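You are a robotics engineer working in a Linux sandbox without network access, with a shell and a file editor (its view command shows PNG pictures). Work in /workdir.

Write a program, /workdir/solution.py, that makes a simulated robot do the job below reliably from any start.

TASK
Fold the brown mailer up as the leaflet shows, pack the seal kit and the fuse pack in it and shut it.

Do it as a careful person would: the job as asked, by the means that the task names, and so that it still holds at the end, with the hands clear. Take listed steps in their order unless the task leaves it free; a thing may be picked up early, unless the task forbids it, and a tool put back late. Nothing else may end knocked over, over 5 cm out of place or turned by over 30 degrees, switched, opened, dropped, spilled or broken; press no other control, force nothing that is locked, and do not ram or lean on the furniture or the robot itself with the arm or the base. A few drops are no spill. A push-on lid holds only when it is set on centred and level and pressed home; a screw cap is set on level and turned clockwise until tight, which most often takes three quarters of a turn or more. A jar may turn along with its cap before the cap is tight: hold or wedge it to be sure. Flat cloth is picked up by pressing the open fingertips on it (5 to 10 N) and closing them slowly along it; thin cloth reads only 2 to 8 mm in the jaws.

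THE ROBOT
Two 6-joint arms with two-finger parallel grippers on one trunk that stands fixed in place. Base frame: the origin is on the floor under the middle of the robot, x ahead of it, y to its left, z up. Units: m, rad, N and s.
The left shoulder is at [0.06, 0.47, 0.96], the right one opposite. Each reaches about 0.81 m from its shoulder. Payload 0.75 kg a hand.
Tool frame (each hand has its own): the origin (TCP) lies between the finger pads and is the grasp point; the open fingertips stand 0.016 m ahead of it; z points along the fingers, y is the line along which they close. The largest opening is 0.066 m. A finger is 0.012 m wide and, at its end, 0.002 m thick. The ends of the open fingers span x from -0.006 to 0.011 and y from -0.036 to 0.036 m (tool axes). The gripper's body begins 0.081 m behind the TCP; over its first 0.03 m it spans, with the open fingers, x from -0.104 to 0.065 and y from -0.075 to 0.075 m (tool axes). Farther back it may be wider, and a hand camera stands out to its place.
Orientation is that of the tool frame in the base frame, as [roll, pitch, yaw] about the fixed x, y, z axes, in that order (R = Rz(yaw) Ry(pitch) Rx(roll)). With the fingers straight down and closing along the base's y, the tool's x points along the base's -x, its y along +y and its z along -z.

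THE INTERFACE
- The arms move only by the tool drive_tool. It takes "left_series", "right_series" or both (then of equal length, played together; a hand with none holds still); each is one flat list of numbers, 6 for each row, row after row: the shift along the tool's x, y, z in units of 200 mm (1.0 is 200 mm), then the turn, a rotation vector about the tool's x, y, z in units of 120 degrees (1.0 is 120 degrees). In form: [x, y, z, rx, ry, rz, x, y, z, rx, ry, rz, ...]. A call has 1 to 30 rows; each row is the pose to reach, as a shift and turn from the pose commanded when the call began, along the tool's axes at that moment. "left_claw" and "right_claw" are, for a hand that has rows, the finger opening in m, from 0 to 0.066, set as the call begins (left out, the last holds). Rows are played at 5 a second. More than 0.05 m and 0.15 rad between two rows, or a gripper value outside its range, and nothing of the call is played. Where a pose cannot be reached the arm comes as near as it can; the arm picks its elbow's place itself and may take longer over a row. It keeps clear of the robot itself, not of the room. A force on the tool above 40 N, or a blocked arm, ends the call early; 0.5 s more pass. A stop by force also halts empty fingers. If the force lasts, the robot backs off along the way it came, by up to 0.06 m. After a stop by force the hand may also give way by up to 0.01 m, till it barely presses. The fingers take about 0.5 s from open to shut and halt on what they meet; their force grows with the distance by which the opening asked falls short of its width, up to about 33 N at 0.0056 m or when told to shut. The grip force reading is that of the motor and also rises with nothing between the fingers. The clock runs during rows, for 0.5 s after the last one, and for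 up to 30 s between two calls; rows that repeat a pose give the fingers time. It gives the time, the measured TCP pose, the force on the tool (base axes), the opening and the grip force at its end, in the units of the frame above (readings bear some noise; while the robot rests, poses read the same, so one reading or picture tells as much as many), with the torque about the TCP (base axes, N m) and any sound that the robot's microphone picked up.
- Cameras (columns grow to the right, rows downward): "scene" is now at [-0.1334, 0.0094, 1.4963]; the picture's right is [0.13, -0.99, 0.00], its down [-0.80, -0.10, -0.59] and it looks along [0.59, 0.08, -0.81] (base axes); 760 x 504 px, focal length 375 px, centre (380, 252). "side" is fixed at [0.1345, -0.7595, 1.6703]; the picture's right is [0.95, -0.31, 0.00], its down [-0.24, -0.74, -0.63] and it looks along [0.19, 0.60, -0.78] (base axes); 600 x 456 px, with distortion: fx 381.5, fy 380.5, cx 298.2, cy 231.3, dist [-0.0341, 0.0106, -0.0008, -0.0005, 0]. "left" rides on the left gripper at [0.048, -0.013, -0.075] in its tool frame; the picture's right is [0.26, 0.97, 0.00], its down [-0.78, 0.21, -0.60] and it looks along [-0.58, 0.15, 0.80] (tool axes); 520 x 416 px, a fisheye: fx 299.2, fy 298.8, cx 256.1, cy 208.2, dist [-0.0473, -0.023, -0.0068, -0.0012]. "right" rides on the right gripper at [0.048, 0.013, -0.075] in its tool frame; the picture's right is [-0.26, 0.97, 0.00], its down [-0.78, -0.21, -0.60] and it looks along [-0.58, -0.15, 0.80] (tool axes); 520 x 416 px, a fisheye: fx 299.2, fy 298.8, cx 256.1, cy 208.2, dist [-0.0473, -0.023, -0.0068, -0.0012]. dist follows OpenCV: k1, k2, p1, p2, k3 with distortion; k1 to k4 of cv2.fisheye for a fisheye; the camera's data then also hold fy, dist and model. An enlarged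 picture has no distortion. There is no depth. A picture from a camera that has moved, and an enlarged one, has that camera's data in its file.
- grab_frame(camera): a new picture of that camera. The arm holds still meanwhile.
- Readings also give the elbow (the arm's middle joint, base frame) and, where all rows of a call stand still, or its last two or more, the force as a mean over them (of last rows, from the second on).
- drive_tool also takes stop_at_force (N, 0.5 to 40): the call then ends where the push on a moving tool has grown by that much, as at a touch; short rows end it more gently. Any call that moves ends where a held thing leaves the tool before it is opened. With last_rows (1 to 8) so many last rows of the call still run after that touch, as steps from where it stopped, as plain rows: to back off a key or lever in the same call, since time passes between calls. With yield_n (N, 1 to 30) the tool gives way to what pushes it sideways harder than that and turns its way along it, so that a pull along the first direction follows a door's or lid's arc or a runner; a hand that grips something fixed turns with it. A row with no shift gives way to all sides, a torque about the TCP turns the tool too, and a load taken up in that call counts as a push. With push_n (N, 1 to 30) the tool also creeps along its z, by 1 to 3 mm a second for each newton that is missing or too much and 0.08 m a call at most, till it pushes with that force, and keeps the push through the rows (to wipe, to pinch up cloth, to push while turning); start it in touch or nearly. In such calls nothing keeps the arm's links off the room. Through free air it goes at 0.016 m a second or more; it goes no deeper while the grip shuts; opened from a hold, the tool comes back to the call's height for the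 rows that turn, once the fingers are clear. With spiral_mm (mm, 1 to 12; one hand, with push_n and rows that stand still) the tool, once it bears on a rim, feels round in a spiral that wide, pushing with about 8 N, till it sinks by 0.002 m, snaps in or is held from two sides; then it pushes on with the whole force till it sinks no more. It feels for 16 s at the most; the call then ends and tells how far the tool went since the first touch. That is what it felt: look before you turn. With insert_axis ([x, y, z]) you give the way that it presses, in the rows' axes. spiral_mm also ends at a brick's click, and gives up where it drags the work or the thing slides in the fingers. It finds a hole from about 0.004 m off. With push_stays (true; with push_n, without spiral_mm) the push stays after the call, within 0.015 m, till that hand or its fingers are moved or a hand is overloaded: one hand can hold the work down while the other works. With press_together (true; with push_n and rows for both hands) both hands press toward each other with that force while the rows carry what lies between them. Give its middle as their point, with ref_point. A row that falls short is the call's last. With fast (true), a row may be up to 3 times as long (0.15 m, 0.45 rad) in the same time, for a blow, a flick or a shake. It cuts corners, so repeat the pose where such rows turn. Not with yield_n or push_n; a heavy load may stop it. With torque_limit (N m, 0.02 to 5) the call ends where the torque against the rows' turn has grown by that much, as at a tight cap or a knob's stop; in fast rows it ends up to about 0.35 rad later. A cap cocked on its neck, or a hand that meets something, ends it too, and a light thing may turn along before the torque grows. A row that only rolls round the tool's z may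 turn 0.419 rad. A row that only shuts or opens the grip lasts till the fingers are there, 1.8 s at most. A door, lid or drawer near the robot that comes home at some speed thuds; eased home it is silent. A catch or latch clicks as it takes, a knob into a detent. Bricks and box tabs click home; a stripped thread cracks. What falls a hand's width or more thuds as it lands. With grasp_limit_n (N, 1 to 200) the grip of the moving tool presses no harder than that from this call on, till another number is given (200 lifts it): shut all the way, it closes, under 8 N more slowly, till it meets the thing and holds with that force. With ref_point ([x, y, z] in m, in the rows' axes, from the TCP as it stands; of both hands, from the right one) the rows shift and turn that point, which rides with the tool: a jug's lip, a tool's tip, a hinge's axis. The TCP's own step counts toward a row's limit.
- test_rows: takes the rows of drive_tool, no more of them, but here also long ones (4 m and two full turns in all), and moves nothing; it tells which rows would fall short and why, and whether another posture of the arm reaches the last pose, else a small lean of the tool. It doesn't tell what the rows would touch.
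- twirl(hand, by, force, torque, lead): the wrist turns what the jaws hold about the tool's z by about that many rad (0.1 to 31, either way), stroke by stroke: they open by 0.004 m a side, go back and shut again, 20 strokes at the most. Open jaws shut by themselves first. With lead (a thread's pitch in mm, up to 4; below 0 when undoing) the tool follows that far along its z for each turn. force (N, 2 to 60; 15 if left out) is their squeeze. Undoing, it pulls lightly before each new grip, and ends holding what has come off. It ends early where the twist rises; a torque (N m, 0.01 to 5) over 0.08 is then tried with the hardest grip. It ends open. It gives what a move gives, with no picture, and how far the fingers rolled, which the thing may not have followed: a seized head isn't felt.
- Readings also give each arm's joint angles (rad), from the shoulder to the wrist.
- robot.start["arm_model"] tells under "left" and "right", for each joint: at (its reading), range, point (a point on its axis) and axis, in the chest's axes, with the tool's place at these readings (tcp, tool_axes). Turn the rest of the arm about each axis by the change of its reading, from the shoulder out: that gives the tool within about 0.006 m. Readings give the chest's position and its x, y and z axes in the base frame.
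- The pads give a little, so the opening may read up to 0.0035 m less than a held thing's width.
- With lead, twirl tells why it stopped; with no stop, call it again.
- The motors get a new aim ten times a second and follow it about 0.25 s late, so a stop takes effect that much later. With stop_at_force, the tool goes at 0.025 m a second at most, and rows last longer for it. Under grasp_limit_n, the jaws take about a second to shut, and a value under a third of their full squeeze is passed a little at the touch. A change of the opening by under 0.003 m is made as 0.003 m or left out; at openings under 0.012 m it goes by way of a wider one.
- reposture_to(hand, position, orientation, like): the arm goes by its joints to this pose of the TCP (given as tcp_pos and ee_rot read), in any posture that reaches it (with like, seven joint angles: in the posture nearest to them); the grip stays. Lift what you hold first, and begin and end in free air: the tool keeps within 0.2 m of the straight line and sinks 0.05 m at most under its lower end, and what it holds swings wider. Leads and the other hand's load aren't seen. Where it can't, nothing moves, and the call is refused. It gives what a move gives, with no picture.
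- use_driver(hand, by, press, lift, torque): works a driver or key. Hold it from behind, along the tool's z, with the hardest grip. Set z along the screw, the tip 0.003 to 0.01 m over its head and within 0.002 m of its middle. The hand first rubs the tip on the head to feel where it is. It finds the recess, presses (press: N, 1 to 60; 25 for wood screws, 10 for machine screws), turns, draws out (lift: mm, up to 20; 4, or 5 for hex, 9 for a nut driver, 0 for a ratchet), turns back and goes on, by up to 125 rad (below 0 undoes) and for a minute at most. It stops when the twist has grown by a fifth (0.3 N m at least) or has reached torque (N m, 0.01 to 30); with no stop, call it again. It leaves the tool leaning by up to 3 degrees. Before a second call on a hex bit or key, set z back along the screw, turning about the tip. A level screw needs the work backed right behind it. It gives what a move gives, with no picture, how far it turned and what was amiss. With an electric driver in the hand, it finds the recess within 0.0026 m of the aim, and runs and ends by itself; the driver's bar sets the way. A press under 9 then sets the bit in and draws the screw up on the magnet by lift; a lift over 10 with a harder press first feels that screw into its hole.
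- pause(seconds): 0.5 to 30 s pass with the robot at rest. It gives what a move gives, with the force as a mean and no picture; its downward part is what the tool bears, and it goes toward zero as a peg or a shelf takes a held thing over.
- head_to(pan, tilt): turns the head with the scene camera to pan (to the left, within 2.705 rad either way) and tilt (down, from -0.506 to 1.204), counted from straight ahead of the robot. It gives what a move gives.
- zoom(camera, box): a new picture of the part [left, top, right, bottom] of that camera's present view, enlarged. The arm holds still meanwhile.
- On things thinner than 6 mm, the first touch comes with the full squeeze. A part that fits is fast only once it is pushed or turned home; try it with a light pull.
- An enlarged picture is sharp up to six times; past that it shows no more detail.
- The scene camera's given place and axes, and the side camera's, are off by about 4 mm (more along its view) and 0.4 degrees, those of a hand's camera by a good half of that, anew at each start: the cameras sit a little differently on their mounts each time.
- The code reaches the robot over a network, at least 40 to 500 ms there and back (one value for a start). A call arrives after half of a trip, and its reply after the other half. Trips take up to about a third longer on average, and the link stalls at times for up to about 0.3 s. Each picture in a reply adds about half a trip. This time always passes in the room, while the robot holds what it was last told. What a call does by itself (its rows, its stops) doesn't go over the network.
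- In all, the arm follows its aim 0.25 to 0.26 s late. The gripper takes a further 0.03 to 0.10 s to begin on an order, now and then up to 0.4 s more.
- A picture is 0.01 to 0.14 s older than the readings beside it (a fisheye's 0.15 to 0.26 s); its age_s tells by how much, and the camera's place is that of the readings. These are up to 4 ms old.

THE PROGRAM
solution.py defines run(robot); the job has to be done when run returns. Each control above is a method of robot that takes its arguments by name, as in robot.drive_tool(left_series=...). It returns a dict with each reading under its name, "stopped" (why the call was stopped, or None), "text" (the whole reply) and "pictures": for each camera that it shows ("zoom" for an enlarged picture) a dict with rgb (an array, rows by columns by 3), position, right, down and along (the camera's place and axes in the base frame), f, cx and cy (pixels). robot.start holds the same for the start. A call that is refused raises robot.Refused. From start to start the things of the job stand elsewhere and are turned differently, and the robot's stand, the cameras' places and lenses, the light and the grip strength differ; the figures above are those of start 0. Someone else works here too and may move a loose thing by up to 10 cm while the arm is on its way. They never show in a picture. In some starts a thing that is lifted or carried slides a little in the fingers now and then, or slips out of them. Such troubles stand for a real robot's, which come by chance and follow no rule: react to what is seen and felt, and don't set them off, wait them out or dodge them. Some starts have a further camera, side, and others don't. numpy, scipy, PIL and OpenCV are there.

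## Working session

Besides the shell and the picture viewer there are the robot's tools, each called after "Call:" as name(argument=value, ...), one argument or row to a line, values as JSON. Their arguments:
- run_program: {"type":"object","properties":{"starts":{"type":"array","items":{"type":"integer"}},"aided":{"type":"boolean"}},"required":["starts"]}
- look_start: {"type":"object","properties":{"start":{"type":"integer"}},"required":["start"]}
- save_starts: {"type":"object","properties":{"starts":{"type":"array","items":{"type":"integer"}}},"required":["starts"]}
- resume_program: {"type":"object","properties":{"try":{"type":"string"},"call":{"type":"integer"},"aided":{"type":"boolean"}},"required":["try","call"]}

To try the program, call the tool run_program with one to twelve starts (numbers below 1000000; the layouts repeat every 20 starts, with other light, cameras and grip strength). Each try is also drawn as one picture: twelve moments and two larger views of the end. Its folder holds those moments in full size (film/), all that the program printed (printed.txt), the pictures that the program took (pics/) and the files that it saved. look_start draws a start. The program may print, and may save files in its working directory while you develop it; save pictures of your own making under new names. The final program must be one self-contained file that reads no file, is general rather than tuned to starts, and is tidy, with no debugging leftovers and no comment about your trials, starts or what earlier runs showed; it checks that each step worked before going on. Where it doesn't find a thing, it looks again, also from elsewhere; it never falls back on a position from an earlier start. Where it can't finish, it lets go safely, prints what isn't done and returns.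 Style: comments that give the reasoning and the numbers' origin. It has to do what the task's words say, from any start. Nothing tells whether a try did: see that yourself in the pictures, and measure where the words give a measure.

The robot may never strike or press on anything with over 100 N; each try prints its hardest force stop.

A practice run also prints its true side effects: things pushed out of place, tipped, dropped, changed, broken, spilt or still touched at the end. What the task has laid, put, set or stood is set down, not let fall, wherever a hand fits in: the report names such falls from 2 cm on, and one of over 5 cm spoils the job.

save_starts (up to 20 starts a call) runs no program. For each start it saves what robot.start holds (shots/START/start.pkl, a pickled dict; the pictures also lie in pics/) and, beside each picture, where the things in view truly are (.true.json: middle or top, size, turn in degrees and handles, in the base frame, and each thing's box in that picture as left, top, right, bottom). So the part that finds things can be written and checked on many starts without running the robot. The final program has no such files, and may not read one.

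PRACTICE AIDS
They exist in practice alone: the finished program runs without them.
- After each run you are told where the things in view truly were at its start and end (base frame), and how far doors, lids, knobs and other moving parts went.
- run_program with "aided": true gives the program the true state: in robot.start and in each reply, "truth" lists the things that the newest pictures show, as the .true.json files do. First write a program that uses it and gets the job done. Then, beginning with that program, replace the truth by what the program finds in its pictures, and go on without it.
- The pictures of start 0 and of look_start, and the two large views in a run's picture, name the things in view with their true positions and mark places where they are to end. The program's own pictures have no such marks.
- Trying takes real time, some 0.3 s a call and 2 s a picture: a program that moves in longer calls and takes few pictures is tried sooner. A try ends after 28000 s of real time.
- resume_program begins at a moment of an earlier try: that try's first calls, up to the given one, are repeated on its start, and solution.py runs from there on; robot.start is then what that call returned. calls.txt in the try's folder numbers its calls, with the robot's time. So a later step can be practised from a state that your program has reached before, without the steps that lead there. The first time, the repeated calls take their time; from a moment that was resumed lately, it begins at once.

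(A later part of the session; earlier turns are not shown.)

```bash
cd /workdir && cat src/f_job.py
```

```text
# ---------------------------------------------------------------------------------------------
# The job
# ---------------------------------------------------------------------------------------------
# Hand poses are written for the left hand in the mailer's frame and mirrored for the right.
# In DOWN the jaws close along v and the gripper's bulky side faces the lid. That side faces the
# robot in TURNED, outward in ACROSS and inward in ALONG.
TURNED, ACROSS, ALONG, ASKEW = (rot(Z, angle) @ DOWN for angle in (180, 90, -90, -150))
WAY = {'back': 1, 'front': -1}
FACING = {'back': TURNED, 'front': DOWN}
HOLD = 17
# The blank is longer than the room between the leaflet and the place where both arms reach all
# round it, so its back wall is raised at a nearer place first.
FIRST_PLACE = {'x': 298.0, 'y': 0.0, 'yaw': 0.0}
WORK_PLACE = {'x': 410.0, 'y': 0.0, 'yaw': 0.0}
# Where a hand has room to turn, and where it is out of the picture.
BESIDE, AWAY = np.array([380, 320, TABLE + 165]), np.array([330, 520, TABLE + 220])


def outward(angle, A):
    """The attitude A with the hand's body leaning out to its own side."""
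    return rot(X, -angle) @ A


def nearward(angle, A):
    """The attitude A with the hand's body leaning toward the robot."""
    return rot(Y, -angle) @ A


def mirrored(hand, p, A):
    mirror = np.diag([1, SIDE[hand], 1])
    return mirror @ p, mirror @ A @ mirror


def bearing(hand, p):
    return np.degrees(np.arctan2(*(p - shoulder(hand))[1::-1]))


def beside(hand, waypoint):
    """The pose beside the mailer with the wrist about as at a waypoint."""
    p = BESIDE * [1, SIDE[hand], 1]
    return p, rot(Z, bearing(hand, p) - bearing(hand, waypoint[0])) @ waypoint[1]


def within_reach(hand, p, R):
    """R, leant toward the shoulder as far as is needed to reach p with the elbow well bent."""
    across = unit(np.cross(p - shoulder(hand), Z))
    for lean in range(0, 60, 2):
        leant = rot(across, lean) @ R
        if np.linalg.norm(p - HAND * leant[:, 2] - shoulder(hand)) < 575:
            break
    return leant


def on_lid(lean, along, v, inward=0):
    """A point that rides with the lid, which leans so far from upright toward shut."""
    return nearward(lean, np.array([-inward, v, along])) + [WALL + 1, 0, HEIGHT + THICK / 2]


class Job:
    def __init__(self, robot):
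        self.robot = robot
        self.arms = Arms(robot)
        self.sight = Sight(robot, self.arms)
        self.state = {}

    # ----- Getting about

    def at(self, hand, point, A, shift=0, force=(0, 0, 0), state=None):
        """A waypoint; the middle between the fingertips is shifted from the point along the jaws."""
        state, mirror = state or self.state, np.diag([1, SIDE[hand], 1])
        F = rot(Z, state['yaw']) @ mirror
        return F @ (point + A[:, 1] * shift) + [state['x'], state['y'], TABLE], F @ A @ mirror, F @ force

    def tip(self, hand, shift=0):
        """Where the point of such a waypoint has got to."""
        p, R = self.arms[hand].pose()
        p = p - R[:, 1] * shift * SIDE[hand] - [self.state['x'], self.state['y'], TABLE]
        return p @ rot(Z, self.state['yaw']) * [1, SIDE[hand], 1]

    def go(self, hand, *path, claw=None, **options):
        """Move one hand. If the other one holds the mailer down, it braces against the push."""
        paths, holder = {hand: path}, self.arms[OTHER[hand]]
        if holder.force[2] <= -HOLD:
            paths[holder.hand] = [(*holder.aim(), (*way, 0 * Z)[2] * [-0.7, -0.7, 0] - HOLD * Z) for way in path]
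        self.arms.move(paths, claws=None if claw is None else {hand: claw}, **options)

    def both(self, path, hands=SIDE, claw=None, **options):
        """Move the hands together; path gives a hand's waypoints."""
        self.arms.move({hand: path(hand) for hand in hands}, claws=None if claw is None else dict.fromkeys(hands, claw), **options)

    def enter(self, path, hands=SIDE, claw=OPEN):
        self.both(lambda hand: [beside(hand, path(hand)[0]), *path(hand)], hands, claw, swing=[0, 1], speed=200)

    def withdraw(self, hand, back=0, up=0):
        """Waypoints that draw back along the fingers, then go up."""
        p, R = self.arms[hand].aim()
        p = p - back * R[:, 2]
        return [(p + min(up, 3) * Z, R), (p + up * Z, R)]

    def leave(self, hands=SIDE, back=0, up=0):
        def path(hand):
            out = self.withdraw(hand, back, up)
            return [*out, beside(hand, out[-1])]

        self.both(path, hands, swing=[2], speed=200)

    def stand_back(self, hands=SIDE):
        self.both(lambda hand: [mirrored(hand, AWAY, DOWN)], hands, swing=[0], speed=280)

    def pinch(self, hands, what):
        self.arms.grip(hands, 0)
        if not all(0.8 < self.arms[hand].width < 5 for hand in hands):
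            raise Failed('the jaws missed the ' + what)

    def hold_down(self, hand, u, v, A):
        """Press the floor on the table with the shut fingertips."""
        p, R, _ = self.at(hand, (u, v, THICK + 2), A)
        R = within_reach(hand, p, R)
        self.enter(lambda _: [(p + 90 * Z, R), (p + 6 * Z, R)], [hand], 0)
        self.go(hand, (p + Z, R), (p, R, -HOLD * Z), speed=12)

    # ----- Getting ready

    def calibrate(self):
        """Show each hand's camera the flat blank, with the wrist in all the ways the job needs."""
        tour = (((290, 90, 100), DOWN), ((380, 150, 90), ALONG), ((470, 110, 110), ASKEW),
                ((470, 200, 100), outward(40, rot(Z, -120) @ DOWN)), ((320, 190, 80), outward(48, rot(Z, 20) @ DOWN)),
                ((340, 170, 150), nearward(50, outward(95, ACROSS))), ((380, 30, 140), outward(50, ACROSS)))
        for hand in SIDE:
            self.arms.reposture(hand, *mirrored(hand, AWAY, DOWN))
        view, pose = self.sight.blank()
        sightings, aside = [Sighting(view)], np.clip(on_table(85 * X, pose)[1] / 2, -60, 60)
        for hand in SIDE:
            for point, A in tour:
                p, R = mirrored(hand, point, A)
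                p = p + [0, aside, TABLE]
                self.go(hand, (p, within_reach(hand, p, R)), swing=[0], claw=OPEN, speed=220)
                sightings.append(self.sight.from_hand(hand))
            self.stand_back([hand])
        if abs(self.sight.blank()[1] - pose).max() > 1:
            raise Failed('the blank was moved')
        pose, errors = adjust(sightings, pose)
        self.sight.twist = errors[None][0]
        for hand in SIDE:
            self.arms[hand].offset, self.arms[hand].shift = errors[hand][1:]
        self.state = dict(zip(FIRST_PLACE, pose), **dict.fromkeys(list(PANELS)[1:], 0.0))

    def carry(self, name, pose, target, level=0):
        """Take a carton across its width and set it down at (x, y, yaw), on a level above the table."""
        hand = 'left' if pose[1] > 0 else 'right'
        p, q = on_table(8 * Z, pose), on_table((8 + level) * Z, target)
        # Of the two ways to hold it, take the one with the gripper's bulky side away from the
        # leaflet and the lid, if the wrist turns that far.
        turn = min((a for a in pose[2] % 180 + 180 * np.arange(-2, 2) if abs(a - bearing(hand, p)) < 160),
                   key=lambda a: cos(a + 40 * SIDE[hand]))
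        end = target[2] % 180 - 180 * (turn < 0)
        R = within_reach(hand, p, rot(Z, turn - end) @ within_reach(hand, q, rot(Z, end) @ DOWN))
        S = rot(Z, end - turn) @ R
        self.go(hand, (p + 150 * Z, R), (p + 60 * Z, R), swing=[0], claw=OPEN, speed=200)
        self.tell('hover ' + name)
        self.go(hand, (p + 20 * Z, R), (p, R), speed=60)
        self.arms.grip([hand], 0, grasp_limit_n=10)
        self.tell('gripped')
        if abs(self.arms[hand].width + 1 - CARTONS[name][1]) > 5:
            raise Failed('the jaws missed the ' + name)
        high = (HEIGHT + 28 if level else 16) * Z
        self.go(hand, (p + 8 * Z, R), (p + high, R), (q + high - level * Z + bool(level) * 220 * SIDE[hand] * Y, S),
                (q + high - level * Z, S), (q + 8 * Z, S), speed=100)
        self.go(hand, (q, S, -2 * Z), speed=12)
        self.tell('set')
        self.arms.grip([hand], self.arms[hand].width + 9, grasp_limit_n=200)
        self.leave([hand], up=90 - level)
        self.stand_back([hand])

    def clear_away(self, name):
        pose = self.find(name)
        side = np.sign(pose[1])
        limit = max(325, side * self.state['y'] + 255)
        if (side * carton_body(CARTONS[name], pose)[:, 1]).min() < limit:
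            self.carry(name, pose, (420, side * (limit + 70), 90))

    def slide_blank(self):
        """Clamp the flat blank between two fingertips at the ends of its back ears, and slide it."""
        def clamp(hand, t, gap, height, squeeze=0, load=0):
            state = {key: self.state[key] + t * (FIRST_PLACE[key] - self.state[key]) for key in FIRST_PLACE}
            p, _, force = self.at(hand, (78, 150 + gap, height), DOWN, force=(0, -squeeze, -load), state=state)
            R = rot(Z, state['yaw'] / 2) @ mirrored(hand, p, outward(8, DOWN))[1]
            R = within_reach(hand, p - SIDE[hand] * R[:, 1] * OPEN / 2, R)
            return p - SIDE[hand] * R[:, 1] * OPEN / 2, R, force

        self.enter(lambda h: [clamp(h, 0, 10, 80), clamp(h, 0, 10, 7)])
        self.both(lambda h: [clamp(h, 0, 8, 0, 0, 1), clamp(h, 0, 0, 0, 3, 1), clamp(h, 0, 0, 0, 7, 1)], speed=12)
        self.both(lambda h: [clamp(h, t, -0.5, 7, 7) for t in steps(0, 1, 0.34)], speed=44)
        self.both(lambda h: [clamp(h, 1, 0, 5, 3), clamp(h, 1, 10, 5), clamp(h, 1, 12, 50)], speed=60)
        self.leave()
        self.look('slid')

    # ----- The back and front walls

    def pry(self, hand, A, finger, u, hinge, radius, angle, dwell=0):
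        """Lift a flat flap by friction: push on its edge toward its crease and rise along its arc."""
        edge, shift = np.array([u, hinge + radius, 0.0]), -finger * OPEN / 2

        def to(point, inward=0, down=0):
            return self.at(hand, point, A, shift, (0, -inward, -down))

        self.enter(lambda _: [to(edge + [0, 7, 70]), to(edge + [0, 7, 5])], [hand])
        self.go(hand, to(edge + [0, 6, -1], 0, 5), speed=12)
        edge[2] = self.tip(hand, shift)[2]
        self.tell('  z %.1f' % edge[2])
        self.go(hand, to(edge + 6 * Y, 0, 1), to(edge, 1, 1), to(edge, 4, 1), to(edge, 8, 1), to(edge, 8, 4), speed=10)
        self.tell('  met %s' % (self.tip(hand, shift) - edge).round(1))
        edge = self.tip(hand, shift)
        arc = [to(edge + radius * np.array([0, cos(a) - 1, sin(a)]), 8 * cos(a)) for a in steps(0, angle, 230 / radius)]
        self.go(hand, *[to(edge + z * Z, 8) for z in (0, 0.3, 0.6, 1, 2)], *arc[1:], speed=21, dwell=dwell)
        self.go(hand, to(edge + [0, 15, radius * sin(angle)]), speed=45)
        self.tell('pried')

    def on_ear(self, hand, wall, angle, width=THICK, push=0, out=25, state=None):
        """Jaws round an ear, one fingertip behind the card, with its wall at an angle."""
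        way = WAY[wall]
        tilt = np.interp(angle, [14, 30, 105, 148, 175], [42, 30, -14, -28, -44])
        rise = np.interp(angle, [14, 50, 75, 105, 148, 175], [8, 36, 38, 36, 28, 22])
        fold = rot(Y, -way * angle)
        A = fold @ rot(Z, -way * rise) @ outward(90 - tilt, FACING[wall])
        point = fold @ [way * 45, END + out * cos(tilt), out * sin(tilt) - THICK / 2]
        return self.at(hand, point + [way * WALL, 0, THICK / 2], A, way * width / 2, fold[:, 2] * push, state)

    def lift_wall(self, wall, hand='left'):
        way = WAY[wall]

        def ramp(u, v, w):
            return self.at(hand, (way * u, v, w), outward(48, FACING[wall]), way * 20)

        self.hold_down(OTHER[hand], 3 * way, -38, outward(10, DOWN if wall == 'back' else TURNED))
        self.pry(hand, outward(10, FACING[wall]), -way, way * 80, END, 55, 35)
        self.go(hand, ramp(94, 175, 30), ramp(94, 160, 4), claw=40, swing=[0])
        self.go(hand, ramp(94, 140, 4), ramp(98, 124, 12), self.on_ear(hand, wall, 0, 40), speed=35)
        self.go(hand, self.on_ear(hand, wall, 0, 14), claw=14)
        self.go(hand, self.on_ear(hand, wall, 0))
        self.pinch([hand], 'ear')
        self.go(hand, *[self.on_ear(hand, wall, a, push=spring(wall, a) / 32) for a in steps(14, 98, 12)], speed=60, dwell=10)
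        self.tell('lifted')
        self.go(hand, self.on_ear(hand, wall, 84, push=1), speed=60)
        self.leave([OTHER[hand]], up=90)
        self.look('up')

    def raise_wall(self, wall):
        hands = list(SIDE)
        if self.state[wall] < 30:
            self.lift_wall(wall, hands.pop(0))
        now = self.state[wall]

        def turn(*stages, speed=60):
            self.both(lambda h: [(*self.on_ear(h, wall, angle, state=WORK_PLACE)[:2], -down * Z) for angle, down in stages], speed=speed)

        self.enter(lambda h: [self.on_ear(h, wall, now, out=out) for out in (90, 25)], hands, 50)
        self.pinch(hands, 'ear')
        self.tell('both')
        turn((84, 0))
        self.tell('carried')
        turn((96, 1), (108, 2), (120, 3), (130, 4))
        turn((145, 7), (160, 11), speed=30)
        self.tell('pushed')
        self.arms.wait(12)
        self.tell('over')
        turn((140, 3), (126, 2), (112, 1), (98, 0), (84, 0))
        self.arms.grip(SIDE, 24)
        self.both(lambda h: [self.on_ear(h, wall, 84, out=85, state=WORK_PLACE)])
        self.leave()
        self.look(wall)

    # ----- The side walls

    def fold_ears(self, hand, last, dwell):
        """Push each ear round from outside with the shut fingertips."""
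        A = outward(54, rot(Z, 20) @ DOWN)
        self.enter(lambda _: [self.at(hand, (0, 200, 60), A)], [hand], 0)
        for wall, way in WAY.items():
            ear, tilt = '%s %s ear' % (hand, wall), rot(Y, way * (90 - self.state[wall]))

            def behind(angle, r=30, push=0):
                along, normal = tilt @ [-way * sin(angle), cos(angle), 0], tilt @ [-way * cos(angle), -sin(angle), 0]
                point = [way * WALL, END, 0] + tilt @ Z * 28 + r * along - np.interp(angle, [0, 90], [8, 3]) * normal
                return self.at(hand, point, rot(Z, way * np.interp(angle, [110, 160], [0, 14])) @ A, force=normal * push)

            first = min(self.state[ear], 0) - 15
            self.go(hand, self.at(hand, (0, 200, 60), A), self.at(hand, (way * 90, 170, 32), A), speed=180)
            self.go(hand, behind(first, 66), behind(first, 38),
                    *[behind(a, 30, spring(ear, max(a, 0)) / 30) for a in steps(first, last, 15)[1:]], speed=50, dwell=dwell)
            self.tell('ear')
            self.go(hand, behind(90, 30, 0.5), behind(70, 45), behind(50, 75), self.at(hand, (0, 200, 60), A))
        self.leave([hand])
        self.look('ears')

    def lift_side(self, hand):
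        def to(v, z, lean):
            return self.at(hand, (0, v, z), nearward(max(0, 16 - lean / 2), outward(lean, DOWN)), -20)

        self.pry(hand, outward(10, DOWN), 1, 0, 164, 65, 48, dwell=5)
        self.go(hand, to(245, 25, 48), to(238, 4, 48), claw=40, swing=[0])
        self.go(hand, to(210, 4, 48), to(195, 20, 48), speed=40)
        self.go(hand, *[to(SIDE_WALL + r * cos(a), r * sin(a), lean) for a, r, lean in
                        ((25, 92, 45), (45, 88, 34), (65, 86, 25), (82, 85, 18), (97, 84, 12))], speed=80, dwell=10)
        self.go(hand, to(125, 84, 15), to(160, 110, 25), to(200, 120, 25), to(250, 90, 25))
        self.look('free')

    def over_side(self, hand, v, z, lean, width, push=0, down=0):
        """Open jaws astride the side wall, the inner fingertip at (v, z)."""
        return self.at(hand, (-8, v, z), nearward(11, outward(lean, DOWN)), width / 2, (0, -push, -down))

    def sweep(self, hand):
        def to(*where):
            return self.over_side(hand, *where)

        self.go(hand, to(205, 50, 30, OPEN), claw=OPEN)
        self.go(hand, to(150, 55, 30, OPEN), to(120, 75, 32, OPEN, 1), to(100, 84, 35, OPEN, 1.5), speed=70)
        self.go(hand, to(80, 88, 38, OPEN, 1.5), to(66, 87, 40, OPEN, 1, 1), speed=45)
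        self.tell('swept')
        self.arms.grip([hand], 20)
        self.tell('held')

    def square(self, hand):
        self.go(hand, *self.withdraw(hand, up=30), self.at(hand, (0, 110, 90), outward(15, ASKEW)))
        for wall, v, lean in (('front', 80, 15), ('back', 117, 48)):
            way, ear, now = WAY[wall], self.state['%s %s ear' % (hand, wall)] * (v > END), self.state[wall]

            def to(angle, back=0, pull=0, down=0):
                tilt = rot(Y, way * (90 - angle)) @ rot(Z, way * ear)
                A = rot(Y, -way * (5 + (90 - angle) / 4)) @ tilt @ outward(lean, ALONG)
                point = [way * WALL, END, THICK / 2] + tilt @ [0, v - END, 44] - back * A[:, 2]
                return self.at(hand, point, A, force=(-way * pull, 0, -down))

            self.go(hand, to(now, 50), to(now), swing=[0], claw=30, speed=150)
            self.pinch([hand], wall + ' wall')
            self.go(hand, to(now, 0, 0, 12), to(85, 0, 1, 12), speed=25, dwell=2)
            self.tell('pulled')
            if wall == 'front':
                self.go(hand, to(88, 0, 1))
                self.arms.grip([hand], 30)
                self.go(hand, to(88, 45))

    def roll_in(self, hand):
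        def to(*where):
            return self.over_side(hand, *where)

        helper = OTHER[hand]
        self.go(hand, to(84.5, 66, 38, 20, 0, 6), speed=20)
        self.tell('66')
        self.go(hand, to(83.5, 55, 32, 20, 0, 7), speed=20)
        self.tell('55')
        self.go(hand, to(80.5, 48, 12, 20, 0, 4), speed=20)
        self.tell('down')
        if self.arms[helper].width > 0.8:
            self.go(helper, self.arms[helper].aim())
            self.arms.grip([helper], 30)
            self.leave([helper], back=60, up=60)
        self.arms.grip([hand], 32)
        self.go(hand, to(69, 32, -9, 32, 0, 2), to(69, 20, -9, 32, 0, 1), speed=30)
        self.tell('low')
        self.arms.grip([hand], 0)
        self.tell('pinched')
        self.arms.grip([hand], 0, grasp_limit_n=5)
        self.tell('loose')
        p, R = self.arms[hand].pose()[0], self.arms[hand].aim()[1]
        self.go(hand, (p, R), (p - 2 * Z, R, -4 * Z), (p - 3 * Z, R, -8 * Z), speed=10, dwell=2)
        self.go(hand, (p - 4 * Z, R))
        self.arms.grip([hand], 40, grasp_limit_n=200)
        self.leave([hand], up=75)

    def fold_side(self, hand):
        holder = OTHER[hand]
        first = self.state[holder + ' outer'] < 80
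        self.hold_down(holder, -5, 35, nearward(4, outward(14, ASKEW)))
        if self.state[hand + ' outer'] < 25:
            self.fold_ears(hand, *((128, 5) if first else (150, 20)))
            self.lift_side(hand)
        self.sweep(hand)
        if first:
            self.square(holder)
        else:
            self.go(holder, *self.withdraw(holder, up=20), *[self.at(holder, (0, v, 88), outward(14, ASKEW)) for v in (70, 160)])
            self.leave([holder])
        self.roll_in(hand)
        self.look('locked')

    # ----- Packing and shutting

    def pack(self, name):
        level = THICK + (name == 'fuse pack') * CARTONS['seal kit'][2]
        self.stand_back()
        middle = self.at('left', (2, 0, 0), DOWN)[0]
        self.carry(name, self.find(name), (*middle[:2], self.state['yaw'] + 90), level)
        self.look('packed')

    def on_wing(self, hand, lid, wing, slant, splay, out=0, push=0, shut=0):
        fold = nearward(lid, rot(Z, wing))
        A = fold @ outward(slant, nearward(-splay, ALONG))
        point = on_lid(lid, 83, WING) + fold @ (38 * Y) - out * A[:, 2]
        return self.at(hand, point, A, force=-push * fold[:, 0] - nearward(lid, shut * X))

    def fold_wings(self):
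        lid = self.state['lid'] + self.state['back'] - 90
        self.enter(lambda h: [self.on_wing(h, lid, 0, 35, min(lid + 12, 0), out) for out in (50, 0)], claw=36)
        self.both(lambda h: [self.on_wing(h, max(lid, -18), 0, 25, -6)], speed=60)
        self.pinch(SIDE, 'wing')
        fold = [(-8, 0, 8, -4)] + [(5, a, 3, a / 6.5, 0, spring('left wing', a) / 38, 0.5) for a in steps(20, 96, 20)]
        lower = [(a, 96, 2, 15, 0, 2.4, 1) for a in steps(15, 55, 10)] + [(54, 89, 2, 5, 0, 0, 0.5)]
        self.both(lambda h: [self.on_wing(h, *way) for way in fold + lower], speed=50)
        self.tell('in')

    def leave_wing(self, hand):
        self.arms.grip([hand], 26)
        p, R, _ = self.on_wing(hand, 54, 89, 2, 5, 40)
        self.go(hand, (p, R), speed=60)
        self.go(hand, (p + [0, 110 * SIDE[hand], 10], nearward(-20, R)), speed=90)

    def tuck_in(self, hand='left', most=116):
        holder = OTHER[hand]

        def to(lid, tuck, out=0, shut=0):
            A = nearward(lid + tuck, rot(Z, -tuck / 9) @ outward(100 + tuck / 8, ACROSS))
            point = on_lid(lid, LID, 70) + nearward(lid + min(tuck, 105), 25 * Z) - out * A[:, 2]
            return self.at(hand, point, A, force=-nearward(lid, shut * X))

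        def behind(*point):
            return self.at(holder, point, outward(35, DOWN))

        self.leave_wing(hand)
        self.go(hand, self.at(hand, (-40, 200, 130), outward(40, DOWN)), swing=[0], claw=40, speed=150)
        self.look('out')
        lid = self.state['lid'] + self.state['back'] - 90
        self.go(hand, to(lid, 0, 90), to(lid, 0), swing=[0], speed=150)
        self.pinch([hand], 'tuck flap')
        self.leave_wing(holder)
        way = [behind(60, 200, 110), behind(95, 60, 90), behind(WALL + 28, 0, 44), behind(WALL + 16, 0, 44)]
        self.go(holder, *way, swing=[0], claw=0, speed=150)
        self.tell('held')
        self.go(hand, *[to(52, a) for a in steps(15, most, 20)], speed=60)
        self.tell('over')
        self.go(hand, to(58, most, 0, 1), to(65, most, 0, 1.5), to(73, most - 4, 0, 2), speed=30)
        self.tell('entered')
        self.go(hand, to(73, 100, 0, 1), speed=30)
        self.arms.grip([hand], 12)
        self.go(hand, to(73, 100, 50), speed=60)
        self.leave([hand], back=20, up=60)
        self.go(holder, *way[-2::-1])
        self.leave([holder])
        self.look('let')

    def press_lid(self, hand='left'):
        def top(lid, up=0, push=0):
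            return self.at(hand, on_lid(lid, 98, 10, -2 - up), outward(15, ACROSS), force=-push * Z)

        self.enter(lambda _: [top(62, 35)], [hand], 0)
        self.go(hand, top(70, 3), top(80, 0, 2), top(90, 0, 3), top(90, 0, 6), speed=30, dwell=10)
        self.leave([hand], up=60)
        self.look('shut')
```

```bash
cd /workdir && cat src/c_mailer.py src/d_view.py src/e_sight.py
```

```text
# ---------------------------------------------------------------------------------------------
# The mailer
# ---------------------------------------------------------------------------------------------
# Its frame: u from the middle of the floor toward the lid, v to the left, w up from the table.
# The panels were measured on rectified pictures of the flat blank. Each has its parent, the way
# it points when flat, its crease's distance from the middle, and its outline, whose last side is
# the crease. A fold angle is 0 when flat and 90 in the finished box.
THICK = 2.8
WALL, END, SIDE_WALL, HEIGHT, LID, WING = 59.0, 95.0, 98.2, 63.0, 114.5, 87.0
EAR_OUTLINE = [(62, 95), (62, 146), (66, 150), (104, 150), (117.5, 125), (120, 95)]
WING_OUTLINE = [(123.5, 87), (125, 96), (130, 106), (138, 115), (148, 124), (160, 133), (173, 140.5),
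                (211, 140.5), (229.5, 87)]
TUCK_HALF = [(236.5, 81.5), (270.5, 81.5), (279, 80), (286, 75), (291, 68), (292.5, 59.5)]


def blank_panels():
    def band(u0, u1, v):
        return [(u0, v), (u1, v), (u1, -v), (u0, -v)]

    panels = {'floor': (None, X, 0, band(-WALL, WALL, SIDE_WALL)),
              'front': ('floor', -X, WALL, band(-WALL, -122, END)),
              'back': ('floor', X, WALL, band(WALL, 122, END)),
              'lid': ('back', X, 122, band(122, 236.5, WING)),
              'tuck': ('lid', X, 236.5, TUCK_HALF + [(u, -v) for u, v in TUCK_HALF[::-1]])}
    for side, s in SIDE.items():
        for name, parent, outline in (
                ('front ear', 'front', [(-u, v) for u, v in EAR_OUTLINE]),
                ('back ear', 'back', EAR_OUTLINE),
                ('wing', 'lid', WING_OUTLINE),
                ('outer', 'floor', np.fliplr(band(SIDE_WALL, 161.3, 60.5))),
                ('top', side + ' outer', np.fliplr(band(161.3, 168.1, 56.5))),
                ('inner', side + ' top', [(56, 168.1), (53.5, 229), (-53.5, 229), (-56, 168.1)])):
            panels[side + ' ' + name] = (parent, s * Y, outline[0][1], np.array(outline) * [1, s])
    return {name: (parent, way, crease, np.array(outline, float))
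            for name, (parent, way, crease, outline) in panels.items()}


PANELS = blank_panels()


def spring(name, angle):
    """The moment (N mm) with which a fresh crease resists; about 45 % of a fold is elastic."""
    outline = PANELS[name][3]
    return np.linalg.norm(outline[0] - outline[-1]) * np.radians(0.45 * angle + 7)


def placements(state):
    """For each panel, the rotation and shift that take its flat (u, v, w) to the base frame."""
    placed = {'floor': (rot(Z, state['yaw']), np.array([state['x'], state['y'], TABLE]))}
    for name, (parent, way, crease, _) in PANELS.items():
        if parent:
            R, t = placed[parent]
            fold, pivot = rot((way[1], -way[0], 0), state[name]), way * crease + Z * THICK / 2
            placed[name] = R @ fold, t + R @ (pivot - fold @ pivot)
    return placed



def rim_points():
    """Points along all cut edges: each one's panel and, in the flat, itself, a neighbour along
    the edge and a neighbour outside it."""
    names, points = [], []
    for name, (parent, _, _, outline) in PANELS.items():
        for a, b in zip(outline, outline[1:]) if parent else ():
            along = unit(b - a)
            out = np.array([along[1], -along[0]])
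            out *= np.sign(out @ (a - outline.mean(axis=0)))
            for t in steps(0, np.linalg.norm(b - a), 4)[1:-1]:
                p = a + t * along
                if not any(owner == name and abs(p @ way[:2] - crease) < 1 for owner, way, crease, _ in PANELS.values()):
                    names.append(name)
                    points.append([(*q, THICK) for q in (p, p + along, p + out)])
    return np.array(names), np.array(points)


RIM_PANEL, RIM = rim_points()


def on_table(points, pose):
    """Points of a thing that lies at (x, y, yaw), in the base frame."""
    return points @ rot(Z, pose[2]).T + [pose[0], pose[1], TABLE]


# ---------------------------------------------------------------------------------------------
# Pictures
# ---------------------------------------------------------------------------------------------
def corners(low, high):
    return np.array([(x, y, z) for x in (low[0], high[0]) for y in (low[1], high[1]) for z in (low[2], high[2])], float)


def twisted(frame, twist):
    """A frame (origin, axes), shifted and turned in its own axes by six numbers."""
    return frame[0] + frame[1] @ twist[:3], frame[1] @ cv2.Rodrigues(np.radians(twist[3:]))[0]


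def twist_between(first, last):
    return np.r_[(last[0] - first[0]) @ first[1], Rotation.from_matrix(first[1].T @ last[1]).as_rotvec(degrees=True)]


def search(score, middle, reach, rounds=25):
    """The best numbers within reach of the middle, by a global search."""
    bounds = np.c_[np.subtract(middle, reach), np.add(middle, reach)]
    return differential_evolution(lambda x: -score(x), bounds, maxiter=rounds, popsize=12, recombination=0.9,
                                  tol=0, polish=False, seed=0, x0=middle).x


class View:
    """A picture with its camera. Behind the given convex bodies and outside, its values are NaN."""

    def __init__(self, picture, bodies=(), twist=np.zeros(6)):
        axes = np.array([picture[key] for key in ('right', 'down', 'along')]).T
        self.frame = twisted((1000 * np.array(picture['position']), Rotation.from_matrix(axes).as_matrix()), twist)
        self.focal = np.array([picture['f'], picture.get('fy', picture['f'])])
        self.centre = np.array([picture['cx'], picture['cy']]) - 0.5
        self.fisheye = picture['dist'] if picture.get('model') == 'fisheye' else None
        rgb = cv2.GaussianBlur(np.asarray(picture['rgb'], np.float32), (0, 0), 0.8)
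        for body in bodies:
            cv2.fillConvexPoly(rgb, self.hull(body), [np.nan] * 3)
        red, green, blue = cv2.split(rgb)
        self.grey = (red + green + blue) / 3
        self.warmth = (red - blue) / (red + blue + 10)
        self.yellowness = (green - blue) / (red + green + blue + 10)

    def project(self, points, frame=None):
        origin, axes = frame or self.frame
        d = (points - origin) @ axes
        if self.fisheye is None:
            return d[..., :2] / d[..., 2:] * self.focal + self.centre
        r = np.hypot(d[..., :1], d[..., 1:2]) + 1e-9
        angle = np.minimum(np.arctan2(r, d[..., 2:]), 1.25)
        return d[..., :2] / r * angle * np.polyval([*self.fisheye[::-1], 1], angle**2) * self.focal + self.centre

    def hull(self, body):
        return cv2.convexHull(self.project(body).round().astype(np.int32))

    def at_height(self, pixels, z):
        """Where the rays through pixels of a plain picture meet a level plane."""
        origin, axes = self.frame
        rays = (pixels - self.centre) / self.focal @ axes[:, :2].T + axes[:, 2]
        return origin + rays * (z - origin[2]) / rays[..., 2:]

    @staticmethod
    def sample(image, pixels):
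        return cv2.remap(image, pixels.astype(np.float32), None, cv2.INTER_LINEAR, borderValue=np.nan)

    def contrast(self, pixels):
        """How many of these pairs of pixels have the first on card and the second on the table.

        Card is warmer and brighter; where it is overexposed, it is only brighter.
        """
        warmer = self.sample(self.warmth, pixels) @ [1, -1] / 0.12
        brighter = np.log(self.sample(self.grey, pixels) + 10) @ [1, -1] / 0.25
        return np.nansum(np.clip([warmer, brighter], -1, 1)) / 2

    def fit_edges(self, rim, start, spread, reaches):
        """Adjust some numbers till the rim that they give lies on the picture's bright-to-dark edges.

        Each round looks so many pixels to either side. Gives the numbers, their covariance and
        which points found an edge.
        """
        x, prior = np.array(start, float), np.diag(1 / np.square(spread, dtype=float))
        for reach in reaches:
            at, along, out = np.moveaxis(rim(x), 1, 0)
            normal = unit((along - at) @ [[0, 1], [-1, 0]])
            normal *= np.sign((normal * (out - at)).sum(axis=1, keepdims=True))
            shifts = np.arange(-reach - 1, reach + 1.1, 0.25)
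            profile = self.sample(self.grey, at[:, None] + normal[:, None] * shifts[:, None])
            drop = np.nan_to_num(profile[:, :-6] + profile[:, 1:-5] - profile[:, 5:-1] - profile[:, 6:]) / 2
            seen, found = drop.max(axis=1) > 10, shifts[3:-3][drop.argmax(axis=1)]
            slope = np.stack([((rim(x + 0.01 * e)[:, 0] - at) * normal).sum(axis=1) / 0.01 for e in np.eye(len(x))], 1)
            step = 0 * x
            for scale in np.geomspace(reach, max(0.7, reach / 5), 6):
                weight = seen / (1 + ((found - slope @ step) / scale)**2)**2
                information = slope.T * weight @ slope + prior
                step = np.linalg.solve(information, slope.T @ (weight * found) - prior @ (x - start))
            x += step
        return x, np.linalg.inv(information), weight > 0.1


# ---------------------------------------------------------------------------------------------
# Calibration
# ---------------------------------------------------------------------------------------------
DECK = corners((0, -600, 813), (184, 600, 836))
PAIRS = np.concatenate([RIM[k::9, :1] + (RIM[k::9, 2:] - RIM[k::9, :1]) * [[-d], [d]] for k, d in ((0, 5), (3, 13), (6, 28))])
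# How far off each thing usually is: the joints' readings (rad), an arm's base, a hand's camera and the scene camera.
JOINT_SPREAD = np.array([15, 15, 15, 40, 40, 40]) * 1e-3
BASE_SPREAD = np.array([4, 4, 1])
MOUNT_SPREAD = np.array([2.5, 2.5, 3.5, 0.25, 0.25, 0.25])
SCENE_SPREAD = np.array([4, 4, 7, 0.4, 0.4, 0.4])


def arm_bodies(arm):
    """Convex bodies that cover an arm with a margin, beginning with the two fingers."""
    p, R, _, joints = chain(arm.hand, arm.reading + arm.offset)
    sections = ((4, 10, (-4, 7)), (-30, 21, (0, 19)), (-63, 32, (4, 31)), (-92, 26, (4, 31)))
    hand = [np.array([(x, s * (arm.width / 2 + y), z) for z, half, ys in sections for x in (-half, half) for y in ys])
            for s in (-1, 1)]
    hand += [corners(*box) for box in (((-35, -80, -122), (35, 80, -86)), ((-35, -35, -216), (35, 35, -116)),
                                       ((-122, -27, -160), (0, 27, -100)), ((0, -30, -118), (72, 30, -80)))]
    links = [np.vstack([joints[i] + corners([-42] * 3, [42] * 3) for i in ends]) for ends in ((1, 2), (2, 3))]
    return [arm.shift + body for body in [p + part @ R.T for part in hand] + links]


class Sighting:
    """A picture of the flat blank, which tells where its camera truly was."""

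    def __init__(self, view, hand=None, reading=None):
        self.view, self.hand, self.reading = view, hand, reading
        if hand:
            p, R = chain(hand, reading)[:2]
            self.mount = (view.frame[0] - p) @ R, R.T @ view.frame[1]

    def camera(self, twist, offset, shift):
        if not self.hand:
            return twisted(self.view.frame, twist)
        p, R = chain(self.hand, self.reading + offset)[:2]
        return twisted((p + shift + R @ self.mount[0], R @ self.mount[1]), twist)

    def measure(self, frame, pose, reaches):
        rim = on_table(RIM, pose)
        twist, covariance, found = self.view.fit_edges(
            lambda twist: self.view.project(rim, twisted(frame, twist)), np.zeros(6), [10] * 3 + [3] * 3, reaches)
        origin, axes = twisted(frame, twist)
        self.seen = (origin - on_table(0 * Z, pose)) @ rot(Z, pose[2]), rot(Z, -pose[2]) @ axes
        # The links give a little, differently in each posture.
        slack = np.diag([0.4] * 3 + [0.15] * 3)**2 * bool(self.hand)
        self.weight, self.found = np.linalg.inv(np.linalg.cholesky(covariance + slack)), found.sum()

    def misfit(self, frame, pose):
        return self.weight @ twist_between((on_table(self.seen[0], pose), rot(Z, pose[2]) @ self.seen[1]), frame)


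def adjust(sightings, pose):
    """The errors that explain the sightings best.

    Gives the blank's pose and, for each camera, its twist on its mount, the offsets of its arm's
    joints and the shift of its arm's base.
    """
    spread = np.concatenate([(30, 30, 5), SCENE_SPREAD] + [MOUNT_SPREAD, JOINT_SPREAD, BASE_SPREAD] * 2)
    usual = np.r_[pose, np.zeros(36)]
    x, pairs = usual.copy(), on_table(PAIRS, pose)

    def errors(x):
        return {None: (x[3:9], None, None), 'left': np.split(x[9:24], [6, 12]), 'right': np.split(x[24:], [6, 12])}

    def misfits(x):
        error = errors(x)
        return np.concatenate([s.misfit(s.camera(*error[s.hand]), x[:3]) for s in sightings] + [(x - usual) / spread])

    for hand in SIDE:
        twist, offset, shift = errors(x)[hand]
        offset[:] = search(lambda trial: sum(s.view.contrast(s.view.project(pairs, s.camera(twist, trial, shift)))
                                             for s in sightings if s.hand == hand), offset, 3.2 * JOINT_SPREAD, 18)
    for reaches in ((14, 8, 4, 3), (5, 3, 3)):
        for s in sightings:
            s.measure(s.camera(*errors(x)[s.hand]), x[:3], reaches)
        x = least_squares(misfits, x, x_scale=spread, loss='cauchy', f_scale=reaches[0] / 2).x
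    agreeing = [s.hand for s, misfit in zip(sightings, misfits(x)[:-len(x)].reshape(-1, 6))
                if s.found > 70 and abs(misfit).max() < 4]
    if min(agreeing.count(hand) for hand in SIDE) < 5:
        raise Failed('the cameras do not agree on where the blank lies')
    return x[:3], errors(x)


# ---------------------------------------------------------------------------------------------
# Seeing the things
# ---------------------------------------------------------------------------------------------
# The cartons' sizes, in the order of packing: the smaller one lies on the larger one.
CARTONS = {'seal kit': (125, 52, 19), 'fuse pack': (110, 48, 18)}


def carton_body(size, pose, level=0):
    return on_table(corners((-size[0] / 2, -size[1] / 2, level), (size[0] / 2, size[1] / 2, level + size[2])), pose)


def coloured(view, name):
    """The seal kit is blue and white, the fuse pack yellow and white."""
    return view.warmth < -0.22 if name == 'seal kit' else view.yellowness > 0.21


class Sight:
    """Looks through the scene camera, with the head held still."""

    def __init__(self, robot, arms):
        self.robot, self.arms, self.twist = robot, arms, np.zeros(6)
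        robot.head_to(pan=0.0, tilt=0.95)
        self.whole = View(robot.grab_frame(camera='scene')['pictures']['scene'])

    def zoom(self, points, hidden=()):
        pixels = np.clip(self.whole.project(points), 0, self.whole.grey.shape[::-1])
        reply = self.robot.zoom(camera='scene', box=[int(v) for v in (*pixels.min(axis=0), *pixels.max(axis=0))])
        bodies = [body for hand in SIDE for body in arm_bodies(self.arms[hand])]
        return View(reply['pictures']['zoom'], [DECK, *bodies, *hidden], self.twist)

    def blank(self):
        """A view of the flat blank, and its (x, y, yaw)."""
        view = self.zoom(corners((220, -380, TABLE), (680, 420, TABLE)))
        rough = search(lambda pose: view.contrast(view.project(on_table(PAIRS, pose))), (330, 0, 0), (180, 280, 55), 50)
        pose, _, found = view.fit_edges(lambda pose: view.project(on_table(RIM, pose)), rough, (10, 10, 3), (8, 4, 3))
        if found.sum() < 150:
            raise Failed('the flat blank is not in sight')
        return view, pose

    def from_hand(self, hand):
        self.arms.wait(0.5)
        view = View(self.robot.grab_frame(camera=hand)['pictures'][hand], arm_bodies(self.arms[hand])[:2])
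        return Sighting(view, hand, self.arms[hand].reading)

    def carton(self, name, level=0, hidden=()):
        """A carton's (x, y, yaw), if it lies flat on a level so far above the table."""
        size = CARTONS[name]
        view = self.zoom(corners((220, -560, TABLE), (760, 560, TABLE)))
        _, _, stats, middles = cv2.connectedComponentsWithStats(coloured(view, name).astype(np.uint8))
        blobs = [(area, *p[:2]) for area, p in zip(stats[1:, -1], view.at_height(middles[1:], TABLE + level + size[2]))
                 if area > 30 and 150 < p[0] < 800 and abs(p[1]) < 600]
        if not blobs:
            return None
        rough = (*max(blobs)[1:], 0)
        view = self.zoom(carton_body((260, 260, 0), rough, level), hidden)
        white = (view.grey > 1.45 * np.nanpercentile(view.grey, 35)) & (view.warmth < 0.17)
        mask = cv2.morphologyEx((coloured(view, name) | white).astype(np.uint8), cv2.MORPH_CLOSE, np.ones((9, 9)))
        votes = np.where(np.isnan(view.grey), 0, 2.0 * mask - 1).astype(np.float32)

        def score(pose):
            inside = cv2.fillConvexPoly(0 * mask, view.hull(carton_body(size, pose, level)), 1)
            return cv2.mean(votes, inside)[0] * cv2.countNonZero(inside)

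        pose = search(score, rough, (50, 50, 100), 40)
        self.quality = score(pose) / cv2.contourArea(view.hull(carton_body(size, pose, level)))
        self.debug = view, mask
        return pose
```

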